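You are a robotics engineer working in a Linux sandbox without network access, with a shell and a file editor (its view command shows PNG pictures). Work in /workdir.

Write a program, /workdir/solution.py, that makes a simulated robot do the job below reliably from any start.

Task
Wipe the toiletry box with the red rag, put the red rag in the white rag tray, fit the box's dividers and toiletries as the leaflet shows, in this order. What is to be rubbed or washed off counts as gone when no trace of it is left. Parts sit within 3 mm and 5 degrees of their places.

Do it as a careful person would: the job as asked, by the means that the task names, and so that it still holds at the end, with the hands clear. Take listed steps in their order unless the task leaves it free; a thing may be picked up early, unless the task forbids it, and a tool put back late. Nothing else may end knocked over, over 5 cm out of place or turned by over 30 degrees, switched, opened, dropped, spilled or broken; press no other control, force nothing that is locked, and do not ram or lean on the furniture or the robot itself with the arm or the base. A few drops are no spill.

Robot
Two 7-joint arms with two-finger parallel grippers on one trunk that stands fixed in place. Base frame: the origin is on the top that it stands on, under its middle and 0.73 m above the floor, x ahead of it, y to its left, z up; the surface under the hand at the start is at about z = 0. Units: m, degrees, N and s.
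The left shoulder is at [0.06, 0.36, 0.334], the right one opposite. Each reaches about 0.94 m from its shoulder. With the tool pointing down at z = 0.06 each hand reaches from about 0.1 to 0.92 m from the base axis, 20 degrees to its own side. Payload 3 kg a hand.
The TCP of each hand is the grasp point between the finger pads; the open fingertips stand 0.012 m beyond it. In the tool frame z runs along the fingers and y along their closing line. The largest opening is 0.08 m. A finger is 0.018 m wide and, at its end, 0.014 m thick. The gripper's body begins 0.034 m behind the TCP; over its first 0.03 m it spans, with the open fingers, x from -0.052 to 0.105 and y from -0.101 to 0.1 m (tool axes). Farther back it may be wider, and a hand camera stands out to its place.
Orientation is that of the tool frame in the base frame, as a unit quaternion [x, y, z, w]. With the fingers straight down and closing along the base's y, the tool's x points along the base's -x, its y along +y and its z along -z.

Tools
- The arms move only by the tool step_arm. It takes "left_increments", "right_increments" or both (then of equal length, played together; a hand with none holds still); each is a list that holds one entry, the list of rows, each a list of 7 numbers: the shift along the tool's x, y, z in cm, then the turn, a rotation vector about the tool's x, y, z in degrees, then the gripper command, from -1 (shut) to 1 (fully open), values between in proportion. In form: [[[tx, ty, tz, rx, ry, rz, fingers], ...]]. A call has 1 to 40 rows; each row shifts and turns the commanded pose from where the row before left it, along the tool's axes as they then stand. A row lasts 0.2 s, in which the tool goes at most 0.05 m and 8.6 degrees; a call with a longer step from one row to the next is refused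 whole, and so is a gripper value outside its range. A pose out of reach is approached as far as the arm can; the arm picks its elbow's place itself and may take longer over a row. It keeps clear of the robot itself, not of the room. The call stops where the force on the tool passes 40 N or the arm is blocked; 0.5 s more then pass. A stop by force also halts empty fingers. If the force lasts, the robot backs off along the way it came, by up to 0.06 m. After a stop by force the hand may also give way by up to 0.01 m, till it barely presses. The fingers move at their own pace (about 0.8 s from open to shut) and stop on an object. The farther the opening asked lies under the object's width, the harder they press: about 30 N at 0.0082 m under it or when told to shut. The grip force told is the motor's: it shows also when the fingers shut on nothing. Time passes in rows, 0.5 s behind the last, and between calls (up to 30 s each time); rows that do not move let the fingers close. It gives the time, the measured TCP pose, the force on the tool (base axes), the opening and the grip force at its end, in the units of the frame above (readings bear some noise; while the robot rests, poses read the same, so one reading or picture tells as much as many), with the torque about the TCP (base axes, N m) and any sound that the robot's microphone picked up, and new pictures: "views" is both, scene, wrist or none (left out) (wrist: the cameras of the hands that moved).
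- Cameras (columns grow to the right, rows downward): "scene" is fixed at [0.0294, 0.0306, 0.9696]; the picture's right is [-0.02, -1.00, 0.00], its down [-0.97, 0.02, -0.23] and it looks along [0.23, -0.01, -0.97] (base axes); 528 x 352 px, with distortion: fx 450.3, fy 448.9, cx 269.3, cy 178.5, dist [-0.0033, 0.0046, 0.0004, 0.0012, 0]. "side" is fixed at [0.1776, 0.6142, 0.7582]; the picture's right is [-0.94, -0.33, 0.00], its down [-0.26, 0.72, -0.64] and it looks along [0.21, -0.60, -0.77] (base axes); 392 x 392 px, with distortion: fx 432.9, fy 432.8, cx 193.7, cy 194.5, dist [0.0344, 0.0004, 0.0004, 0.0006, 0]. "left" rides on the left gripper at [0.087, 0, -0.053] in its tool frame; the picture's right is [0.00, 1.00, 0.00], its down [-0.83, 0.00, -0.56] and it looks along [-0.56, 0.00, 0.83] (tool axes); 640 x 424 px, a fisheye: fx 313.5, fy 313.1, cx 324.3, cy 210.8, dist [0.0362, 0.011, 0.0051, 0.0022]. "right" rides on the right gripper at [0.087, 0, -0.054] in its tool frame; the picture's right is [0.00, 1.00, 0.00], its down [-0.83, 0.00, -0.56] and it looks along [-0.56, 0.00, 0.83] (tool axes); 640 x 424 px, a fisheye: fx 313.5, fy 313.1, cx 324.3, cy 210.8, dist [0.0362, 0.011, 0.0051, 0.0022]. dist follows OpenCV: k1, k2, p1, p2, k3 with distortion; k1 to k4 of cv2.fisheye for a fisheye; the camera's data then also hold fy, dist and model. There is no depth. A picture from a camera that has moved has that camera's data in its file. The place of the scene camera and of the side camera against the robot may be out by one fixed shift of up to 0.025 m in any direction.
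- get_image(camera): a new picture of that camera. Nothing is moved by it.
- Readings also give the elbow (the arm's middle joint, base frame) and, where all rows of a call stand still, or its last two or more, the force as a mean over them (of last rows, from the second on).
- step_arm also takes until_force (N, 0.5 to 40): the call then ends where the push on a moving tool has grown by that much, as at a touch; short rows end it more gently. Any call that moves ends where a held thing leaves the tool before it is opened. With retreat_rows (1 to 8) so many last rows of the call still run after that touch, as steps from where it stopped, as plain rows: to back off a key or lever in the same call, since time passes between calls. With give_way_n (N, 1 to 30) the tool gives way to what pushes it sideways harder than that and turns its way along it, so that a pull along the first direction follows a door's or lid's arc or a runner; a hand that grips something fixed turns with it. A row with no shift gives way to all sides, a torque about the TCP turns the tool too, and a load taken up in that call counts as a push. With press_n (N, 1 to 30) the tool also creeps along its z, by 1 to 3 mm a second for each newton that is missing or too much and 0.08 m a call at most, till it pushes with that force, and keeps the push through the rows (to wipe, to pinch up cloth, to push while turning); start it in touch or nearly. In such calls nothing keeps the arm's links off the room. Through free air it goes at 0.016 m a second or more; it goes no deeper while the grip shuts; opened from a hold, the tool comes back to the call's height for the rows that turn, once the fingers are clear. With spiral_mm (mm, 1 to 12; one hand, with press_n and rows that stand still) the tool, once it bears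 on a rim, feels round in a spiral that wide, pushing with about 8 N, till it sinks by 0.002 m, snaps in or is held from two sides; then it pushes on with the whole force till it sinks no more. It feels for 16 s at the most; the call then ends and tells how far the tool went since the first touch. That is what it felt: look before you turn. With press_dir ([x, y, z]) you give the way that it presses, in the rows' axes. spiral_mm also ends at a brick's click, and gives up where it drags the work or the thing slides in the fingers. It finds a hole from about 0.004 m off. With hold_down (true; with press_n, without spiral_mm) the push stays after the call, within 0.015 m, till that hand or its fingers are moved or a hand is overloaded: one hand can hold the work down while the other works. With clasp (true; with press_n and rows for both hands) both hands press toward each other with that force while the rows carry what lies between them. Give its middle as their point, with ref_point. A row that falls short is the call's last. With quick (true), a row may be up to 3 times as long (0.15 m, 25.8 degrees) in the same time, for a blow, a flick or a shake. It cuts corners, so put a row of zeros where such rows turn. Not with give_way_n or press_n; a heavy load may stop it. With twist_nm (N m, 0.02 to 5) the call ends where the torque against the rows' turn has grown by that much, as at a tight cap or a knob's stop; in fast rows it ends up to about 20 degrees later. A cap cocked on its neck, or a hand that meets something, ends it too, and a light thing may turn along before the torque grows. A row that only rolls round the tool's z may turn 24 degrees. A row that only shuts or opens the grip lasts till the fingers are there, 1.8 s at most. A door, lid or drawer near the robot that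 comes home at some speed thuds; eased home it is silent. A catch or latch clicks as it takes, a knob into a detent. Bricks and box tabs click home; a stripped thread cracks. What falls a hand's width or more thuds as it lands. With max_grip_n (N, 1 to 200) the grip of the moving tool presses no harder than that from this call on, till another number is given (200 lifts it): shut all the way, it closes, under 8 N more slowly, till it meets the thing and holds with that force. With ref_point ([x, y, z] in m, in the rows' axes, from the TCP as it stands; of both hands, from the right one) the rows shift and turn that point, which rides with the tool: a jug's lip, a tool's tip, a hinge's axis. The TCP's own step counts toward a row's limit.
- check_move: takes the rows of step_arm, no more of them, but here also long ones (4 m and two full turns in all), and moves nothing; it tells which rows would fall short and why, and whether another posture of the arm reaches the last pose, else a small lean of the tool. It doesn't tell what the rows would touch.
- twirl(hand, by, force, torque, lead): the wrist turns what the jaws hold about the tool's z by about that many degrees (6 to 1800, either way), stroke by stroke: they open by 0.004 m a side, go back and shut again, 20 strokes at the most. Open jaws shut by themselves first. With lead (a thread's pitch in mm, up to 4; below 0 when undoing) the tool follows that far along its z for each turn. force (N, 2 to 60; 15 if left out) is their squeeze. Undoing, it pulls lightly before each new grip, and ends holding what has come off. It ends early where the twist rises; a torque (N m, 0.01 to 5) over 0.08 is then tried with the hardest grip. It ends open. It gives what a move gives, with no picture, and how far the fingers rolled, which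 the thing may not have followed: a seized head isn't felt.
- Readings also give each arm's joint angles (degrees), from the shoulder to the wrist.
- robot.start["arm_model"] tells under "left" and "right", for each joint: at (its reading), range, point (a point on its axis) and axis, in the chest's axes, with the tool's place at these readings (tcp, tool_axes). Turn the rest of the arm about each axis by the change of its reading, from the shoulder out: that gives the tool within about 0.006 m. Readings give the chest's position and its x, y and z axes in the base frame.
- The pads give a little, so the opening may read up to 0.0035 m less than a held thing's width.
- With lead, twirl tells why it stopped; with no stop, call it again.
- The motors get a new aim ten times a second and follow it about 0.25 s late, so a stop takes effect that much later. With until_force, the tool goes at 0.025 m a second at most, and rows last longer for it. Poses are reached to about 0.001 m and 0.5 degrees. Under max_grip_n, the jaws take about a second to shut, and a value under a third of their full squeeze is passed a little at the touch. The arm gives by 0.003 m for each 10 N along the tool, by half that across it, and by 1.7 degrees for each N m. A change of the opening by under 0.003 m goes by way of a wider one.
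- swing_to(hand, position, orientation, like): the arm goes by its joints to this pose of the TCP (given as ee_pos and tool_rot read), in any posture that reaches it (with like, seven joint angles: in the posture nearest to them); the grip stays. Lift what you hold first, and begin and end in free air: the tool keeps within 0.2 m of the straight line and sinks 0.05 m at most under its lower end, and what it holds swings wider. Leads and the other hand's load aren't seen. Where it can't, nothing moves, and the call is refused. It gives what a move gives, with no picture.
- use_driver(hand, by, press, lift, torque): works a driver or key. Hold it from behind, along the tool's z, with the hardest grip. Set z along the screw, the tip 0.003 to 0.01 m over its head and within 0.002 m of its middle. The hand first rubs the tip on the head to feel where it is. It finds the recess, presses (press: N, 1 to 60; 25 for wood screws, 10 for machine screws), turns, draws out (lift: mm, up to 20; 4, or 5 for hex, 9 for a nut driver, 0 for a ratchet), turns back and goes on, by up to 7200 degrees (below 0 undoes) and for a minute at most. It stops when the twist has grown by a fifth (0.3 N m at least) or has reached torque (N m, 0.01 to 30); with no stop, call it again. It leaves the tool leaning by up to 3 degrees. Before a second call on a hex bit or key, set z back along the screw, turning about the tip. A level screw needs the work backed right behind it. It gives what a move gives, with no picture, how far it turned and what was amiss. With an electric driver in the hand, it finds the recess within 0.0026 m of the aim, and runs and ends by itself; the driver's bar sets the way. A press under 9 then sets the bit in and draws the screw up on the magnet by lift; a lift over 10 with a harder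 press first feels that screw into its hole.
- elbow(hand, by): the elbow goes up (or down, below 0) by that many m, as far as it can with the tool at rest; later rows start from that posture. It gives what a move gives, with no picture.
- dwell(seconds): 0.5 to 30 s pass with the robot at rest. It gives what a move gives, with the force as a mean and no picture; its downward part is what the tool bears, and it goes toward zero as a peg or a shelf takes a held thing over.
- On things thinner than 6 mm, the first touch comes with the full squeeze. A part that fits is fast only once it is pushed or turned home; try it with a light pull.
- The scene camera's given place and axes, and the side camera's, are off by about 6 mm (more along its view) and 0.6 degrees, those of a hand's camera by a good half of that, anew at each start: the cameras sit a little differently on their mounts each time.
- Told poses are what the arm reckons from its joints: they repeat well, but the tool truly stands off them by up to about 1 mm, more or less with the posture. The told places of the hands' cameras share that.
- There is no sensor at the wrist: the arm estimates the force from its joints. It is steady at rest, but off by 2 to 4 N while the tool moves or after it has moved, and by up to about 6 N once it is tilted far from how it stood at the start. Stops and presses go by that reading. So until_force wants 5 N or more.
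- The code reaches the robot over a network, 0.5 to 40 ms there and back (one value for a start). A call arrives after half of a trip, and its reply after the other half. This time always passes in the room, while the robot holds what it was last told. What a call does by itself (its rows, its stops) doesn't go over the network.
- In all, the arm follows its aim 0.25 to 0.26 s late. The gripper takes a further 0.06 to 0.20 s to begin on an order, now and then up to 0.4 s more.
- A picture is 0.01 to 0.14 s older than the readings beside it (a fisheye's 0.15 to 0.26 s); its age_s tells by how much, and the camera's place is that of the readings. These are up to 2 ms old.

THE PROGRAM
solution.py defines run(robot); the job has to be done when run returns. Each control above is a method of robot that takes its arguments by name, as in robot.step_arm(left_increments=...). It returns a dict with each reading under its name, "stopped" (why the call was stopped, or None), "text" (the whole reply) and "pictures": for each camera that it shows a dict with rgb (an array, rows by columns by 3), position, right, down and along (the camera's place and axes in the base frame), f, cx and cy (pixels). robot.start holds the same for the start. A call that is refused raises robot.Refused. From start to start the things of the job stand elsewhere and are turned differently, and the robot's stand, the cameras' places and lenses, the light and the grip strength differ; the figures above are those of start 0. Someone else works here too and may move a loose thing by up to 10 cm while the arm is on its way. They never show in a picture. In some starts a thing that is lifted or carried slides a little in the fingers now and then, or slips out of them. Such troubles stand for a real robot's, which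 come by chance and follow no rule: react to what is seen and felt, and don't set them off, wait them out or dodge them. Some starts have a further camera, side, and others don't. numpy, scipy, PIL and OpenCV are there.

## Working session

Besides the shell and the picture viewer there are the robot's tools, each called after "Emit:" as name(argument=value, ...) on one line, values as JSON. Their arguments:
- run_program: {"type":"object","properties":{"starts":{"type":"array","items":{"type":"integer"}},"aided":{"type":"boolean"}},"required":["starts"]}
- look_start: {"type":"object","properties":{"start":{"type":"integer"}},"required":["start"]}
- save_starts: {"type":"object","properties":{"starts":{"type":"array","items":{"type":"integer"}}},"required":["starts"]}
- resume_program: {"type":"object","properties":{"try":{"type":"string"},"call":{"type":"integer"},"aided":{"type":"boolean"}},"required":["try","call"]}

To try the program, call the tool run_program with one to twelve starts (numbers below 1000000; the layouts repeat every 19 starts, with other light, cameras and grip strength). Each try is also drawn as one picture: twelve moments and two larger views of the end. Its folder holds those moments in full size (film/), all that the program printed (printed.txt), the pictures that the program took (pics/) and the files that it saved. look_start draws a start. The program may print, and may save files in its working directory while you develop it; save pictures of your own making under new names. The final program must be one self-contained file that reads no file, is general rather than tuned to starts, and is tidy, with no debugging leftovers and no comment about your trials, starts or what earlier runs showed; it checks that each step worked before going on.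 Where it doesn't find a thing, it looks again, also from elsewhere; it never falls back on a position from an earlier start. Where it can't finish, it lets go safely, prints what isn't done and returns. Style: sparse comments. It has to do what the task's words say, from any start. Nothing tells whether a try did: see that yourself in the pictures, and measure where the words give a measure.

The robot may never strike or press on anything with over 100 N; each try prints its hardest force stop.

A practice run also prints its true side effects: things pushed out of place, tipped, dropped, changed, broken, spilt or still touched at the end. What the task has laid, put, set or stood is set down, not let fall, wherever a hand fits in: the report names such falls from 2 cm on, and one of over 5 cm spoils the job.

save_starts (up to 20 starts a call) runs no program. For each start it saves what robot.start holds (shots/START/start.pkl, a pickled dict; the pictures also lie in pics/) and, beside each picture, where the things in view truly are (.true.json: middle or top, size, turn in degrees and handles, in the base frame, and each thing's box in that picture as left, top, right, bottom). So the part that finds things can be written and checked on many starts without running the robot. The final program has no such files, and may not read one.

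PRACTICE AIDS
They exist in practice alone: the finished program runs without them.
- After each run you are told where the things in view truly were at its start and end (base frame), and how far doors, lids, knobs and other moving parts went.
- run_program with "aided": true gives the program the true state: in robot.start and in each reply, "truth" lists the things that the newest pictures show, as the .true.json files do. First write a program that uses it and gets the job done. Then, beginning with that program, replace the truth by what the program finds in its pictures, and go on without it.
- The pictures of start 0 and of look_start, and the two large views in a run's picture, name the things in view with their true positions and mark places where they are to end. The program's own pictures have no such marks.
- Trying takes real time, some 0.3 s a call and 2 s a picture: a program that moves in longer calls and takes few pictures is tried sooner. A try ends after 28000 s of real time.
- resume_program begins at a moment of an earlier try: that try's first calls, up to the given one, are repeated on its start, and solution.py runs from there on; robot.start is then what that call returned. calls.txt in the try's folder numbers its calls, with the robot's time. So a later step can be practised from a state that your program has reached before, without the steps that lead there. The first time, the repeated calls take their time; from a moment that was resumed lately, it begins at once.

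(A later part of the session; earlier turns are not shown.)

```bash
cd /workdir; cat src/a_head.py src/b_arm.py src/c_space.py
```

```text
"""Wipe the toiletry box, put the rag in its tray, then fit the dividers and the toiletries.

Lengths are in metres and angles in degrees. A hand pose is (x, y, z, yaw, pitch, roll):
at zero angles the fingers point down and the hand camera is on the robot's side.
"""
from collections import namedtuple
from contextlib import suppress
from functools import cached_property, partial
from itertools import combinations, islice, product

import cv2
import numpy as np
from scipy import ndimage
from scipy.spatial import ConvexHull
from scipy.spatial.transform import Rotation

X, Y, Z = np.eye(3)
CAMERA = np.array([0.0866, 0.0, -0.0535])
CAMERA_PITCH = 34.0
OWN_FRAME = np.zeros(3), np.eye(3)


class Failure(Exception):
    pass


def wrap(angle, period=360.0):
    return (angle + period / 2) % period - period / 2


def unit(v):
    return v / np.maximum(np.linalg.norm(v, axis=-1, keepdims=True), 1e-12)


def turn(yaw):
    c, s = np.cos(np.radians(yaw)), np.sin(np.radians(yaw))
    return np.array([[c, -s, 0], [s, c, 0], [0, 0, 1]])


def tilt(axis, angle):
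    return Rotation.from_euler(axis, angle, degrees=True).as_matrix()


def heading(v):
    return np.degrees(np.arctan2(v[..., 1], v[..., 0]))


def axes(pose):
    return Rotation.from_euler('ZYX', np.asarray(pose)[..., 3:], degrees=True).as_matrix() * [-1, 1, -1]


def pose_at(point, yaw, pitch=0.0, roll=0.0):
    return np.array([*point, yaw, pitch, roll], float)


def pose_from(point, rotation):
    return np.concatenate([point, Rotation.from_matrix(rotation * [-1, 1, -1]).as_euler('ZYX', degrees=True)], -1)


def shifted(pose, by):
    return np.concatenate([pose[..., :3] + by, pose[..., 3:]], -1)


def backed(pose, by):
    return shifted(pose, -by * axes(pose)[..., 2])


def moved(poses, before, after):
    """The poses that keep to a thing as it goes from one position and rotation to another."""
    change = after[1] @ before[1].T
    return pose_from(after[0] + (poses[..., :3] - before[0]) @ change.T, change @ axes(poses))


def between(way, step, angle):
    """Poses along the waypoints, the first one left out."""
    poses = []
    for a, b in zip(way, way[1:]):
        n = max(1, np.linalg.norm(b[:3] - a[:3]) / step, np.linalg.norm(b[3:] - a[3:]) / angle)
        poses += list(np.linspace(a, b, int(np.ceil(n)) + 1)[1:])
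    return np.array(poses)


class Arm:
    def __init__(self, robot, side):
        self.robot, self.side, self.state = robot, side, robot.start
        self.model = {k: np.array(v, float) for k, v in robot.start['arm_model'][side].items()}
        self.chest = np.array(robot.start['chest position'])
        self.shoulder = self.model['point'][0] + self.chest
        self.sign = 1 if side == 'left' else -1
        self.opening, self.load, self.refused = 0.08, None, []
        self.mount = np.zeros(6)
        self.table_colour = np.array([90.0, 100, 92])
        self.angles = np.zeros(3)
        self.resync()

    def read(self, name):
        return np.array(self.state[f'{self.side}_{name}'], float)

    @property
    def position(self):
        return self.read('ee_pos')

    @property
    def rotation(self):
        return Rotation.from_quat(self.read('tool_rot')).as_matrix()

    @property
    def width(self):
        return float(self.read('gripper_width'))

    @property
    def pose(self):
        return np.concatenate([self.position, self.angles])

    @property
    def downward(self):
        return (-Z @ self.rotation).tolist()

    def resync(self):
        self.angles = self.angles + wrap(pose_from(self.position, self.rotation)[3:] - self.angles)

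    def azimuth(self, points):
        return heading(np.asarray(points)[..., :2] - self.shoulder[:2])

    def unwound(self, poses):
        """The same poses with the yaw counted within the wrist's range."""
        poses = np.array(poses, float)
        middle = self.azimuth(poses) - 45 * self.sign
        poses[..., 3] = middle + wrap(poses[..., 3] - middle)
        return poses

    def joints(self, poses):
        """Joint angles with the elbow up, and their least distance from a limit."""
        poses, m = np.atleast_2d(poses), self.model
        goal, want = poses[:, :3] - self.chest, axes(poses)
        azimuth = self.azimuth(poses[:, :3] - 0.2 * want[:, :, 2])
        q = np.tile([0.0, 0, 0, 135, 0, 55, 0], (len(poses), 1))
        q[:, 0], q[:, 6] = -self.sign * azimuth, self.sign * (poses[:, 3] - azimuth)
        free = [0, 1, 3, 4, 5, 6]
        for _ in range(18):
            rot, shift, lines = np.tile(np.eye(3), (len(q), 1, 1)), np.zeros((len(q), 3)), []
            for axis, point, angle in zip(unit(m['axis']), m['point'], (q - m['at']).T):
                lines.append((rot @ axis, rot @ point + shift))
                rot = rot @ Rotation.from_rotvec(np.radians(angle)[:, None] * axis).as_matrix()
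                shift = lines[-1][1] - rot @ point
            tcp = rot @ m['tcp'] + shift
            twist = Rotation.from_matrix(want @ (rot @ m['tool_axes'].T).transpose(0, 2, 1)).as_rotvec()
            error = np.hstack([goal - tcp, 0.3 * twist])
            jac = np.stack([np.hstack([np.cross(a, tcp - p), 0.3 * a]) for a, p in lines], -1)[:, :, free]
            normal = jac.transpose(0, 2, 1) @ jac + 2e-4 * np.eye(6)
            change = np.degrees(np.linalg.solve(normal, jac.transpose(0, 2, 1) @ error[..., None])[..., 0])
            q[:, free] += change / np.maximum(1, abs(change).max(1, keepdims=True) / 25)
        low, high = m['range'].T + [[10, 0, 0, 35, 50, 36, 10], [-10, 0, 0, 0, -50, 0, -10]]
        forearm = np.linspace(lines[3][1], lines[5][1], 8)
        from_post = np.linalg.norm(forearm[..., :2] + [0.018, 0], axis=-1).min(0)
        links = np.concatenate([forearm, np.linspace(lines[6][1], tcp, 3)[:2]])
        from_other = np.linalg.norm(links[..., :2] - self.shoulder[:2] * [1, -1], axis=-1).min(0)
        margin = np.minimum.reduce([np.minimum(q - low, high - q).min(1), (from_post - 0.105) * 300,
                                    (from_other - 0.165) * 250])
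        return q, np.where(np.linalg.norm(error, axis=1) < 0.003, margin, -90)

    def was_refused(self, poses):
        return (abs(poses[:, None] - np.reshape(self.refused, (-1, 6))) < [0.02, 0.02, 0.1, 20, 7, 7]).all(2).any(1)

    def rows(self, poses):
        p, rot, rows = self.position, self.rotation, []
        for pose, new in zip(poses, axes(poses)):
            twist = Rotation.from_matrix(rot.T @ new).as_rotvec(degrees=True)
            rows.append([*(100 * rot.T @ (pose[:3] - p)), *twist, self.opening / 0.04 - 1])
            p, rot = pose[:3], new
        return np.array(rows).tolist()

    def can_follow(self, way):
        poses = between([self.pose, *way], 0.12, 30.0)
        try:
            reply = self.robot.check_move(**{f'{self.side}_increments': [self.rows(poses)]})
        except self.robot.Refused:
            return False
        return f'{self.side} hand would fall short' not in reply['text']

    def play(self, rows, **options):
        for i in range(0, len(rows), 40):
            self.state = self.robot.step_arm(**{f'{self.side}_increments': [rows[i:i + 40]]}, **options)
            if self.state['stopped']:
                break
        return self.state['stopped']

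    def rest(self, count, **options):
        return self.play([[0, 0, 0, 0, 0, 0, self.opening / 0.04 - 1]] * count, **options)

    def move(self, *way, step=0.04, rest=0, **options):
        """Goes through the poses and returns why it stopped early, if it did."""
        poses = between([self.pose, *way], step, 7.0)
        stopped = self.play(self.rows(np.vstack([poses] + [poses[-1:]] * rest)), **options)
        self.angles = poses[-1, 3:].copy()
        if np.degrees(Rotation.from_matrix(self.rotation.T @ axes(poses[-1])).magnitude()) > 1.4:
            self.resync()
            self.angles = self.unwound(self.pose)[3:] if stopped else self.angles
        return stopped

    def settle(self, pose, within=0.0006):
        for _ in range(3):
            twist = np.degrees(Rotation.from_matrix(self.rotation.T @ axes(pose)).magnitude())
            if np.linalg.norm(self.position - pose[:3]) < within and twist < 500 * within:
                break
            self.move(pose, step=0.01)

    def set_fingers(self, opening):
        self.opening = float(np.clip(opening, 0, 0.08))
        self.rest(2)

    def lift_elbow(self):
        try:
            self.state = self.robot.swing_to(hand=self.side, position=self.position.tolist(),
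                                             orientation=self.read('tool_rot').tolist(),
                                             like=self.joints(self.pose)[0][0].tolist())
        except self.robot.Refused:
            pass


def shell(low, high, pitch):
    """Points on the faces of a block."""
    lines = [np.linspace(a, b, int(np.ceil((b - a) / pitch)) + 1) for a, b in zip(low, high)]
    grid = np.stack(np.meshgrid(*lines), -1).reshape(-1, len(low))
    return grid[(np.isclose(grid, low) | np.isclose(grid, high)).any(1)]


def tube(radius, low, high, pitch):
    around = np.linspace(0, 2 * np.pi, int(2 * np.pi * radius / pitch) + 1, endpoint=False)
    a, z = np.meshgrid(around, np.linspace(low, high, int((high - low) / pitch) + 2))
    return np.stack([radius * np.cos(a), radius * np.sin(a), z], -1).reshape(-1, 3)


HAND_PARTS = [
    shell([-0.022, -0.104, -0.06], [0.022, 0.104, -0.035], 0.015),
    shell([-0.031, -0.104, -0.11], [0.031, 0.104, -0.06], 0.025),
    shell([-0.053, -0.019, -0.083], [-0.029, 0.019, -0.046], 0.015),
    shell([0.075, -0.018, -0.09], [0.113, 0.018, -0.049], 0.015),
    shell([0.03, -0.015, -0.097], [0.075, 0.015, -0.066], 0.016),
    shell([-0.03, -0.095, -0.155], [0.03, 0.095, -0.13], 0.04),
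    tube(0.05, -0.16, -0.11, 0.03),
    tube(0.065, -0.3, -0.19, 0.045),
]
HAND_BODY = np.vstack(HAND_PARTS)


def finger_points(opening):
    w = opening / 2
    finger = np.vstack([shell([-0.009, w, -0.008], [0.009, w + 0.014, 0.012], 0.007),
                        shell([-0.01, w + 0.004, -0.022], [0.01, w + 0.021, -0.009], 0.01),
                        shell([-0.011, w + 0.004, -0.035], [0.011, w + 0.026, -0.023], 0.012)])
    return np.vstack([finger, finger * [1, -1, 1]])


def carried(poses, points):
    poses = np.atleast_2d(poses)
    return poses[:, None, :3] + points @ axes(poses).transpose(0, 2, 1)


def solid_gap(points, parts):
    """How far at least each point is from the blocks that bound the parts."""
    return np.min([np.maximum(part.min(0) - points, points - part.max(0)).max(-1) for part in parts], 0)


def hand_gap(pose, opening, other_pose, other_opening):
    """How near a hand comes to the other one, as that draws back along its fingers."""
    way = np.array([backed(other_pose, by) for by in (0, 0.02, 0.045, 0.08)])
    points = carried(way, np.vstack([HAND_BODY, finger_points(other_opening)]))
    return solid_gap((points - pose[:3]) @ axes(pose), [*HAND_PARTS, *np.split(finger_points(opening), 2)]).min()


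def prism(centre, yaw, half_x, half_y, top, radius=0.0):
    return centre[0], centre[1], yaw, half_x, half_y, top, radius


def distance(points, prisms, most=0.04):
    """Signed distance from each point to the nearest of some upright prisms, up to a limit."""
    flat = points.reshape(-1, 3)
    best = np.full(len(flat), float(most))
    for x, y, yaw, half_x, half_y, top, radius in prisms:
        bound = abs(turn(yaw)[:2, :2]) @ [half_x, half_y] + radius + most
        near = np.flatnonzero((flat[:, 2] < top + most) & (abs(flat[:, 0] - x) < bound[0])
                              & (abs(flat[:, 1] - y) < bound[1]))
        local = abs((flat[near, :2] - [x, y]) @ turn(yaw)[:2, :2])
        a, b, up = local[:, 0] - half_x, local[:, 1] - half_y, flat[near, 2] - top
        side = np.hypot(np.maximum(a, 0), np.maximum(b, 0)) + np.minimum(np.maximum(a, b), 0) - radius
        gap = np.hypot(np.maximum(side, 0), np.maximum(up, 0)) + np.minimum(np.maximum(side, up), 0)
        best[near] = np.minimum(best[near], gap)
    return best.reshape(points.shape[:-1])


# The wall behind the table, the trunk and the feet of the arms.
FIXTURES = [prism([1.178, 0], 0, 0.5, 2, 2), prism([0, 0], 0, 0, 0, 0.035, 0.053),
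            prism([-0.01, 0], 0, 0.075, 0.031, 0.098), prism([-0.018, 0], 0, 0, 0, 2, 0.018),
            *(prism([0.02, y], 0, 0.04, 0, top, radius) for y in (-0.36, 0.36)
              for top, radius in ((0.1, 0.076), (0.42, 0.066))),
            *(prism([0, y], 0, 0.09, 0.097, 0.03) for y in (-0.36, 0.36))]
```

```bash
cd /workdir; cat src/d_shot.py src/e_things.py
```

```text
def ramp(value, low, high):
    return np.clip((value - low) / (high - low), 0, 1)


# Mixes of red, green and blue in which a thing stands out bright; 'any' is for edges of either sense.
CHANNELS = {'grey': [0.45, 0.4, 0.15], 'any': [0.4, 0.35, 0.25], 'white': [0.2, 0, 0.8], 'orange': [1, 0, -1],
            'green': [-1, 2, -1], 'pink': [0.8, -2, 1.2]}

# From 0 to 1, given log(red / green), log(blue / green) and the brightness against the table's.
LIKENESS = {
    'table': lambda r, b, v: (abs(r + b + 0.19) < 0.09) & (abs(r - b + 0.02) < 0.13) & (v > 0.25),
    'plywood': lambda r, b, v: ramp(v, 0.75, 1.4) * ramp(r - b, 0.12, 0.22) * ramp(r - b, 0.6, 0.45),
    'white': lambda r, b, v: ramp(v, 0.7, 1.2) * ramp(np.hypot(r, b), 0.12, 0.07),
    'orange': lambda r, b, v: ramp(r - b, 0.38, 0.6) * ramp(b, -0.1, -0.2) * ramp(v, 0.3, 0.5),
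    'green': lambda r, b, v: ramp(r + b, -0.3, -0.5) * ramp(r, -0.1, -0.2),
    'pink': lambda r, b, v: ramp(b, 0.03, 0.08) * ramp(r, 0.03, 0.08) * ramp(r - b, 0.3, 0.2),
    'red': lambda r, b, v: ramp(r, 0.07, 0.12) * ramp(abs(b + 0.035) - 0.1 * r, 0.065, 0.035) * ramp(v, 0.25, 0.4),
}


class Shot:
    """A hand camera's picture, white-balanced on the table."""

    def __init__(self, picture, arm):
        self.arm, self.pose, self.channels = arm, arm.pose, {}
        self.lens = picture['dist']
        self.focal = np.array([picture['f'], picture['fy']])
        self.centre = np.array([picture['cx'], picture['cy']])
        # Reckoned from the TCP, so that what is seen agrees with where the fingers go.
        self.told_origin = arm.position + arm.rotation @ CAMERA
        frame = np.array([picture['right'], picture['down'], picture['along']]).T
        self.told_frame = Rotation.from_matrix(frame).as_matrix()
        self.place()
        self.tcp, self.tool = arm.position, arm.rotation
        self.size = np.array(picture['rgb'].shape[1::-1])
        self.open = self.unblocked(arm.width)
        self.balance(picture['rgb'].astype(np.float32))

    def place(self, nudge=np.zeros(6)):
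        mount = self.arm.mount
        self.origin = self.told_origin + self.told_frame @ mount[:3] + nudge[:3]
        self.frame = (Rotation.from_rotvec(nudge[3:]).as_matrix() @ self.told_frame
                      @ Rotation.from_rotvec(mount[3:]).as_matrix())

    def bend(self, angle):
        k, a2 = self.lens, angle * angle
        return 1 + a2 * (k[0] + a2 * (k[1] + a2 * (k[2] + a2 * k[3])))

    def project(self, points):
        local = (points - self.origin) @ self.frame
        radius = np.hypot(local[..., 0], local[..., 1]) + 1e-12
        angle = np.arctan2(radius, local[..., 2])
        return local[..., :2] * (angle * self.bend(angle) / radius)[..., None] * self.focal + self.centre

    def rays(self, pixels):
        flat = (pixels - self.centre) / self.focal
        angle = radius = np.linalg.norm(flat, axis=-1, keepdims=True) + 1e-12
        for _ in range(8):
            angle = radius / self.bend(angle)
        return np.concatenate([flat / radius * np.sin(angle), np.cos(angle)], -1) @ self.frame.T

    def on_level(self, pixels, height):
        rays = self.rays(pixels)
        return self.origin + rays * ((height - self.origin[2]) / np.minimum(rays[..., 2], -1e-3))[..., None]

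    def pick(self, image, pixels, mode=cv2.INTER_LINEAR):
        flat = np.clip(pixels.reshape(-1, 2), -99, 2000).astype(np.float32)
        padded = np.vstack([flat, np.zeros((-len(flat) % 1024, 2), np.float32)]).reshape(-1, 1024, 2)
        values = cv2.remap(np.asarray(image, np.float32), padded, None, mode)
        return values.reshape(-1, *image.shape[2:])[:len(flat)].reshape(*pixels.shape[:-1], *image.shape[2:])

    def sample(self, image, points):
        return self.pick(image, self.project(points))

    def sees(self, points):
        return self.sample(self.open, points) > 0.99

    def outline(self, points, grow=0):
        mask = np.zeros(self.size[::-1], np.uint8)
        hull = cv2.convexHull(np.int32(np.clip(self.project(points), -3000, 3000)))
        cv2.fillConvexPoly(mask, hull, 1)
        if grow:
            cv2.polylines(mask, [hull], True, 1, 2 * grow)
        return mask > 0

    def unblocked(self, width):
        free = np.zeros(self.size[::-1], bool)
        free[3:-3, 3:-3] = True
        fingers = finger_points(width)
        for side in (fingers[fingers[:, 1] > 0], fingers[fingers[:, 1] < 0]):
            for part in (side[side[:, 2] > -0.015], side[side[:, 2] < -0.007]):
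                free &= ~self.outline(self.tcp + part @ self.tool.T, 7)
        columns, rows = np.meshgrid(np.arange(self.size[0]), np.arange(self.size[1]))
        u, v = (columns - self.centre[0]) / self.focal[0], (rows - self.centre[1]) / self.focal[1]
        return free & (v < 0.6 - 0.17 * u * u) & (np.hypot(u, v) < 1.14)

    def balance(self, rgb):
        smooth = cv2.GaussianBlur(rgb, (0, 0), 1.2) + 4
        pixels = np.stack(np.meshgrid(np.arange(0, self.size[0], 4), np.arange(0, self.size[1], 4)), -1).reshape(-1, 2)
        ground = self.on_level(pixels, 0)
        colours = smooth[pixels[:, 1], pixels[:, 0]]
        tint = np.log(colours[:, ::2] / colours[:, 1:2])
        table = (self.open[pixels[:, 1], pixels[:, 0]] & (abs(ground[:, 0] - 0.25) < 0.3) & (abs(ground[:, 1]) < 0.6)
                 & (tint.sum(1) < -0.11) & (tint.min(1) > -0.3) & (tint.max(1) < 0.05) & (colours[:, 1] > 35))
        if table.sum() > 200:
            self.arm.table_colour = np.median(colours[table], 0)
        gain = np.float32([90, 100, 92] / self.arm.table_colour)
        self.rgb, smooth = rgb * gain, smooth * gain
        self.light = smooth[..., 1] / 100
        self.red, self.blue = np.log(smooth[..., 0] / smooth[..., 1]), np.log(smooth[..., 2] / smooth[..., 1])

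    def channel(self, name):
        if name not in self.channels:
            self.channels[name] = cv2.GaussianBlur(self.rgb @ np.float32(CHANNELS[name]), (0, 0), 0.6)
        return self.channels[name]

    def likeness(self, name):
        return np.float32(LIKENESS[name](self.red, self.blue, self.light))


def line(a, b, count):
    return np.array(a, float) + np.outer((np.arange(count) + 0.5) / count, np.subtract(b, a))


def ring(radius, count=24):
    a = np.linspace(0, 2 * np.pi, count, endpoint=False)
    return radius * np.stack([np.cos(a), np.sin(a), 0 * a], -1)


def frame_of(half_x, half_y, pitch=0.003):
    return shell([-half_x, -half_y], [half_x, half_y], pitch)


def edge(a, b, inward, count, channel='grey'):
    """Samples of a straight edge: points, tangents, ways to the bright side, channel."""
    return line(a, b, count), np.tile(unit(np.subtract(b, a)), (count, 1)), np.tile(inward, (count, 1)), channel


def cylinder_outline(eye, radius, low, high, channel, ends=(True, True)):
    out = ring(1, 36)
    facing = out @ eye > radius
    edges = []
    for wanted, height, arc in zip(ends, (low, high), (facing == (eye[2] > low), facing != (eye[2] > high))):
        if wanted:
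            edges.append((out[arc] * radius + Z * height, np.cross(Z, out[arc]), -out[arc], channel))
    away = np.hypot(*eye[:2])
    if away > 2 * radius:
        for side in (-1, 1):
            n = turn(side * np.degrees(np.arccos(radius / away))) @ [*eye[:2] / away, 0]
            edges.append(edge(n * radius + Z * low, n * radius + Z * high, -n, int((high - low) / 0.0025), channel))
    return edges


def border(eye, radius, height, inward, channel):
    """The near half of a line that runs round a cylinder."""
    out = ring(1, 36)
    out = out[out @ unit(eye * [1, 1, 0]) > 0.35]
    return out * radius + Z * height, np.cross(Z, out), np.tile(inward, (len(out), 1)), channel


def block_outline(eye, low, high, channel, margin=0.003):
    ends, edges = np.array([low, high]), []
    for along, a, b in ((0, 1, 2), (1, 2, 0), (2, 0, 1)):
        for i, j in product((0, 1), repeat=2):
            corner, inward = np.zeros(3), np.zeros(3)
            corner[[a, b]], inward[[a, b]] = (ends[i, a], ends[j, b]), (1 - 2 * i, 1 - 2 * j)
            facing = (eye - corner) * inward < 0
            first, last = (corner + np.eye(3)[along] * (ends[k, along] + margin * (1 - 2 * k)) for k in (0, 1))
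            if facing[a] != facing[b]:
                edges.append(edge(first, last, unit(inward), int(2.4 * np.sqrt(1000 * (last - first).max())), channel))
    return edges


def hoops(radius, *heights):
    return np.vstack([ring(radius, 6) + Z * height for height in heights])


def column(half, low, high):
    return [-half, -half, low], [half, half, high]


# The pose is the hand's, in the frame of the thing.
Grip = namedtuple('Grip', 'pose width merit')


class Thing:
    """A rigid thing with its origin under its middle.

    Blocks are (low corner, high corner); holds are (twist, height, offset toward the camera, width, merit).
    """
    PITCHES, PITCH_COST = (0, 10, -10, 20, -20, 32, 44, 58, 72), 0.08
    # How far it may come to hang lower if it slides in the fingers.
    SAG = 0.035
    is_round = False
    foot = drop = 0.0
    yaws = [0]
    least_score = 0.5
    symmetry = 15
    # Turns about its middle that its colours do not tell apart.
    lookalikes = [np.eye(3)]

    def __init__(self, name):
        self.name, self.position, self.rotation = name, None, np.eye(3)

    def put(self, position, yaw=0.0):
        self.position, self.rotation = np.array(position, float), turn(yaw)

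    @property
    def place(self):
        return self.position, self.rotation

    @property
    def yaw(self):
        return heading(self.rotation[:, 0])

    @property
    def upright(self):
        return self.rotation[2, 2] > 0.995

    @property
    def middle(self):
        return Z * self.blocks[-1][1][2] / 2

    @property
    def top(self):
        return self.world(self.surface)[:, 2].max()

    @cached_property
    def surface(self):
        if self.is_round:
            return np.vstack([tube(high[0], low[2], high[2], 0.01) for low, high in self.blocks])
        return np.vstack([shell(low, high, 0.01) for low, high in self.blocks])

    def world(self, points):
        return self.position + np.asarray(points) @ self.rotation.T

    def local(self, points):
        return (points - self.position) @ self.rotation

    def prisms(self):
        if not self.upright:
            centre, (a, b), yaw = cv2.minAreaRect(np.float32(self.world(self.surface)[:, :2]))
            return [prism(centre, yaw, a / 2, b / 2, self.top)]
        parts = []
        for low, high in np.array(self.blocks):
            half, top = (high - low) / 2, self.position[2] + high[2]
            size = (0, 0, top, half[0]) if self.is_round else (half[0], half[1], top)
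            parts.append(prism(self.world((low + high) / 2), self.yaw, *size))
        return parts

    def with_room(self, grips):
        """Those of the grips that keep the hand's body off the thing."""
        return [g for g in grips if solid_gap((self.surface - g.pose[:3]) @ axes(g.pose), HAND_PARTS).min() > 0.001]

    @cached_property
    def grips(self):
        """The ways to take it where it stands."""
        own = [prism([0, 0], 0, *((0, 0, high[2], high[0]) if self.is_round else high)) for _, high in self.blocks]
        grips = [Grip(pose_at(turn(twist) @ [-offset, 0, height], twist, pitch), width,
                      merit - self.PITCH_COST * abs(pitch - 8) - 0.6 * max(pitch - 44, 0))
                 for twist, height, offset, width, merit in self.holds for pitch in self.PITCHES]
        return [g for g in grips if distance(carried(g.pose, HAND_BODY), own).min() > 0.0015]

    @cached_property
    def odd_grips(self):
        """The ways to take it from any side."""
        pitches = 0, 20, 32, 40, 48, 65, 90, 110, 130, 155, 180
        return self.with_room([Grip(pose_at(Z * height, 0, pitch), self.width, -60 * abs(height - 0.55 * self.height))
                               for height in np.linspace(0.014, self.holds[0][1], 6)
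                               for pitch in {wrap(s * p) for s in (1, -1) for p in pitches}])

    def turned(self, poses):
        """The poses, each in all the turns about the upright axis that leave the thing's shape the same."""
        return np.stack([moved(poses, OWN_FRAME, (0 * Z, turn(k))) for k in range(0, 360, self.symmetry)], 1)

    def hides(self, points, eye):
        blocks, start = np.array(self.blocks), self.local(points)[:, None]
        ray = self.local(eye) - start
        ray = np.where(abs(ray) < 1e-9, 1e-9, ray)
        a, b = (blocks[:, 0] + 2e-4 - start) / ray, (blocks[:, 1] - 2e-4 - start) / ray
        enter, leave = np.minimum(a, b).max(-1), np.maximum(a, b).min(-1)
        return ((enter < leave) & (leave > 0) & (enter < 1)).any(1)


class Box(Thing):
    """x runs along the box and +y points at its tall wall."""
    L, W, INNER_L, INNER_W, SLOT_END = 0.115, 0.075, 0.103, 0.063, 0.066
    FLOOR, RIM, TALL, SLOT_X, SLOT_HALF = 0.006, 0.05, 0.08, 0.03435, 0.0036
    blocks = [([-L, -W, 0], [L, -INNER_W, RIM]), ([-L, INNER_W, 0], [L, W, RIM]), ([-L, SLOT_END, 0], [L, W, TALL]),
              ([-L, -W, 0], [-INNER_L, W, RIM]), ([INNER_L, -W, 0], [L, W, RIM])]
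    yaws = range(0, 360, 3)
    symmetry = 360
    least_score = 0.35

    def pattern(self):
        low_rim = frame_of(0.109, 0.069)
        beside = np.vstack([frame_of(0.123, 0.083), frame_of(0.095, 0.055)])
        return [('plywood', self.RIM, low_rim[low_rim[:, 1] < 0.055], 0.7),
                ('plywood', self.RIM, beside[beside[:, 1] < 0.04], -0.6),
                ('plywood', self.TALL, line([-0.113, 0.0705], [0.113, 0.0705], 70), 0.3),
                ('plywood', self.TALL, line([-0.113, 0.083], [0.113, 0.083], 70), -0.2)]

    def edges(self, eye, fine):
        L, W, l, w, wall, rim, tall = self.L, self.W, self.INNER_L, self.INNER_W, self.SLOT_END, self.RIM, self.TALL
        floor, slot, half = self.FLOOR, self.SLOT_X, self.SLOT_HALF
        edges = [edge([-L, -W, rim], [L, -W, rim], Y, 36), edge([-L, W, tall], [L, W, tall], -Y, 30),
                 edge([-L, wall, tall], [L, wall, tall], Y, 30)]
        edges += [edge([s * L, -W, rim], [s * L, w, rim], -s * X, 24) for s in (-1, 1)]
        for a, b in ((0.003 - l, -slot - 0.006), (0.006 - slot, slot - 0.006), (slot + 0.006, l - 0.003)):
            edges.append(edge([a, -w, rim], [b, -w, rim], -Y, 8))
            if fine:
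                edges.append(edge([a, wall, rim], [b, wall, rim], -Y, 6))
                edges += [edge([a, s * w, floor], [b, s * w, floor], -s * Y, 4) for s in (-1, 1)]
        for s, t in ((-1, -1), (-1, 1), (1, -1), (1, 1)):
            edges.append(edge([s * l, t * 0.006, rim], [s * l, t * 0.06, rim], s * X, 8))
            if fine:
                edges.append(edge([s * l, t * 0.007, floor], [s * l, t * 0.06, floor], -s * X, 4))
                if t * (eye[1] - t * half) > -0.004:
                    edges.append(edge([s * l, t * half, floor + 0.004], [s * l, t * half, rim - 0.003], t * Y, 5))
                for u in (-1, 1):
                    x = t * slot + u * half
                    if u * (eye[0] - x) > -0.004:
                        edges.append(edge([x, s * w, floor + 0.004], [x, s * w, rim - 0.003], u * X, 5))
        return edges


class Divider(Thing):
    HEIGHT, HALF = 0.044, 0.003
    foot = 0.008
    yaws = range(0, 180, 3)
    least_score = 0.3
    symmetry = 180
    width, height = 2 * HALF, HEIGHT
    PITCHES, PITCH_COST, SAG = Thing.PITCHES[:7], 0.3, 0.07
    lookalikes = [np.eye(3), tilt('x', 180)]
    holds = [(0, height, offset, 0.006, merit - 400 * abs(offset))
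             for height, merit in ((0.029, 0), (0.033, -4), (0.038, -14), (0.042, -25))
             for offset in (0, 0.014, -0.014, 0.03, -0.03)]

    def __init__(self, name, length):
        super().__init__(name)
        self.reach, self.is_short, self.tries = length / 2, length < 0.17, 0
        self.drop = 0.0 if self.is_short else 0.01
        self.blocks = [([-self.reach, -self.HALF, 0], [self.reach, self.HALF, self.HEIGHT])]
        self.notches = [(0, 0.033)] if self.is_short else [(-Box.SLOT_X, 0.011), (Box.SLOT_X, 0.011)]

    @cached_property
    def odd_grips(self):
        grips = []
        for x in np.linspace(-1, 1, 9) * (self.reach - 0.011):
            grips += [Grip(pose_at([x, 0, height], 0, pitch), self.width, -150 * abs(x))
                      for height in (0.012, 0.032) for pitch in (0, 25, -25, 45, 135, 180, 205)]
            # By its long edges, with the very fingertips if it lies flat.
            grips += [Grip(pose_at([x, side * back, self.HEIGHT / 2], twist, 0, -90 * side), self.HEIGHT, merit)
                      for side in (-1, 1) for twist, back, merit in ((0, 0.004, 2), (0, 0.0095, 0), (0, 0.0115, -8),
                                                                     (20, 0.012, -6), (-20, 0.012, -6))]
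        return self.with_room(grips)

    def colours(self):
        def face(points):
            return np.insert(points, 1, 0, 1) + self.middle

        return [('plywood', face(frame_of(self.reach - 0.006, 0.015, 0.018)), 1),
                ('plywood', face(frame_of(self.reach + 0.007, 0.03, 0.02)), -0.7),
                ('plywood', face(frame_of(self.reach + 0.012, 0.01, 1)), -0.3)]

    def outline(self, eye):
        y = self.HALF * np.sign(eye[1])
        return block_outline(eye, *self.blocks[0], 'grey') + [
            edge([x + s * 0.0036, y, z - 0.008], [x + s * 0.0036, y, z + 0.008], s * X, 8)
            for x, z in self.notches for s in (-1, 1)]

    def pattern(self):
        def strip(a, b, y=0.0):
            return line([a, y], [b, y], int((b - a) / 0.002))

        top, r = self.foot + self.HEIGHT, self.reach
        return [('plywood', top, strip(-r, r), 0.6),
                ('plywood', top, np.vstack([strip(-r, 0.02 - r), strip(r - 0.02, r)]), 0.4),
                ('plywood', top, np.vstack([strip(-r, r, 0.01), strip(-r, r, -0.01)]), -0.7),
                ('plywood', top, np.vstack([strip(-r - 0.025, -r - 0.004), strip(r + 0.004, r + 0.025)]), -0.8)]

    def edges(self, eye, fine):
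        r, h, top = self.reach, self.HALF, self.HEIGHT
        # From close by, the hand's shadow can make it darker than what lies behind it.
        close = eye[2] < top + 0.14
        sense, edges = 'any' if close else 'grey', []
        for s in (-1, 1):
            edges += [edge([s * 0.006, t * h, top], [s * (r - 0.002), t * h, top], -t * Y, 16, sense) for t in (-1, 1)]
            edges.append(edge([s * r, -h / 2, top], [s * r, h / 2, top], -s * X, 4, sense))
            if self.is_short and (close or fine) and s * eye[0] > -0.02:
                edges.append(edge([s * 0.0036, -h / 2, top], [s * 0.0036, h / 2, top], s * X, 3))
            if close and s * eye[0] > r + 0.008 and abs(eye[1]) < h:
                edges += [edge([s * r, t * h, 0.002], [s * r, t * h, top - 0.002], -t * Y, 6, sense) for t in (-1, 1)]
                edges.append(edge([s * r, -h / 2, 0], [s * r, h / 2, 0], Z, 4, sense))
        return edges


class Balm(Thing):
    is_round, width, height = True, 0.046, 0.068
    blocks = [column(0.023, 0, 0.068)]
    holds = [(0, 0.0605, 0, 0.046, 0), (0, 0.064, 0, 0.046, -1.5)]
    lookalikes = [np.eye(3), tilt('x', 180)]

    def pattern(self):
        disc = np.vstack([ring(0.018), ring(0.01, 12)])
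        return [('orange', 0.068, disc, 0.6), ('orange', 0.048, disc, 0.4), ('orange', 0.068, ring(0.031), -0.5)]

    def edges(self, eye, fine):
        return (cylinder_outline(eye, 0.0227, 0.054, 0.0665, 'orange', (False, True))
                + cylinder_outline(eye, 0.0221, 0.0438, 0.047, 'orange', (True, False)))

    def colours(self):
        return [('orange', hoops(0.013, 0.05, 0.062), 0.8), ('orange', hoops(0.013, 0.004), 0.3),
                ('orange', hoops(0.008, 0.025), -0.3), ('orange', hoops(0.035, 0.056), -0.3),
                ('orange', hoops(0.008, -0.012, 0.08), -0.3)]

    def outline(self, eye):
        return [*cylinder_outline(eye, 0.0227, 0.05, 0.0665, 'orange', (False, True)),
                *cylinder_outline(eye, 0.0221, 0.001, 0.0095, 'orange', (True, False)),
                *cylinder_outline(eye, 0.0222, 0.013, 0.04, 'grey', (False, False)),
                border(eye, 0.0222, 0.0438, Z, 'orange'), border(eye, 0.0222, 0.01, -Z, 'orange')]


class Lotion(Thing):
    is_round, width, height = True, 0.038, 0.11
    blocks = [column(0.019, 0, 0.086), column(0.011, 0.086, 0.11)]
    holds = [(0, 0.078, 0, 0.038, 0), (0, 0.081, 0, 0.038, -1.5), (0, 0.104, 0, 0.022, -12)]

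    def pattern(self):
        return [('green', 0.074, ring(0.0155), 0.65), ('white', 0.11, ring(0.006, 12), 0.35),
                ('green', 0.074, ring(0.03), -0.3)]

    def edges(self, eye, fine):
        return (cylinder_outline(eye, 0.0107, 0.0915, 0.109, 'white')
                + cylinder_outline(eye, 0.0185, 0.059, 0.08, 'green'))

    def colours(self):
        return [('green', hoops(0.01, 0.066, 0.08), 0.6), ('green', hoops(0.01, 0.007), 0.35),
                ('white', hoops(0.008, 0.028, 0.044), 0.15), ('white', hoops(0.003, 0.102), 0.15),
                ('green', hoops(0.03, 0.007, 0.072), -0.3), ('green', hoops(0.006, -0.012, 0.036, 0.106), -0.4)]

    def outline(self, eye):
        return [*cylinder_outline(eye, 0.0107, 0.094, 0.109, 'white', (False, True)),
                *cylinder_outline(eye, 0.0185, 0.059, 0.08, 'green', (False, False)),
                *cylinder_outline(eye, 0.0187, 0.018, 0.054, 'white', (False, False)),
                *cylinder_outline(eye, 0.0182, 0.0005, 0.0145, 'green', (True, False)),
                border(eye, 0.0187, 0.0575, -Z, 'white'), border(eye, 0.0187, 0.0155, Z, 'white')]


class Toner(Thing):
    width, height = 0.035, 0.138
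    blocks = [column(0.0175, 0, 0.1045), column(0.0105, 0.1045, 0.118), column(0.0077, 0.118, 0.138)]
    holds = [(0, 0.088, -0.003, 0.035, 0), (0, 0.1055, 0, 0.035, -5),
             *((twist, 0.088, 0, 0.035, -22) for twist in (-28, -15, 15, 28)),
             *((twist, 0.1195, 0, 0.021, -10) for twist in range(0, 90, 15))]
    yaws = range(0, 90, 15)
    symmetry = 90
    lookalikes = [turn(0), turn(30), turn(60)]

    def pattern(self):
        return [('pink', 0.1, frame_of(0.014, 0.014), 0.45), ('pink', 0.06, frame_of(0.015, 0.015), 0.3),
                ('white', 0.136, ring(0.004, 8), 0.25), ('pink', 0.1, frame_of(0.023, 0.023), -0.3)]

    def edges(self, eye, fine):
        half, top = 0.0171, 0.102
        edges = cylinder_outline(eye, 0.0072, 0.125, 0.1375, 'white', (False, True))
        for n in ring(1, 4):
            t = np.cross(Z, n)
            if (n @ eye > half) != (eye[2] > top):
                edges.append(edge(n * half - t * 0.013 + Z * top, n * half + t * 0.013 + Z * top, -n, 10, 'pink'))
            if (n @ eye > half) != (t @ eye > half):
                corner = (n + t) * 0.01635
                edges.append(edge(corner + Z * 0.045, corner + Z * 0.098, -unit(n + t), 10, 'pink'))
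        return edges

    def colours(self):
        return [('pink', hoops(0.01, 0.008, 0.038, 0.066, 0.096), 0.9), ('white', hoops(0.003, 0.113, 0.13), 0.25),
                ('pink', hoops(0.032, 0.02, 0.085), -0.3), ('pink', hoops(0.006, -0.013, 0.122), -0.3)]

    def outline(self, eye):
        return (block_outline(eye, *column(0.0166, 0.0008, 0.1035), 'pink', 0.004)
                + cylinder_outline(eye, 0.0072, 0.125, 0.1375, 'white', (False, True)))


class Tray(Thing):
    L, W, RIM = 0.09, 0.07, 0.025
    blocks = [([-L, -W, 0], [L, W, 0.004]), ([-L, -W, 0], [L, 0.006 - W, RIM]), ([-L, W - 0.006, 0], [L, W, RIM]),
              ([-L, -W, 0], [0.006 - L, W, RIM]), ([L - 0.006, -W, 0], [L, W, RIM])]
    yaws = range(0, 180, 3)
    symmetry = 180
    least_score = 0.45

    def pattern(self):
        return [('white', 0.022, frame_of(0.083, 0.063), 0.6), ('white', 0.01, frame_of(0.07, 0.05), 0.1),
                ('white', 0.022, frame_of(0.098, 0.078), -0.3), ('table', 0.022, frame_of(0.098, 0.078), 0.3)]

    def edges(self, eye, fine):
        x, y, z = self.L, self.W, self.RIM
        return [e for s in (-1, 1) for e in (edge([-0.07, s * y, z], [0.07, s * y, z], -s * Y, 16, 'white'),
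                                             edge([s * x, -0.05, z], [s * x, 0.05, z], -s * X, 12, 'white'))]
```

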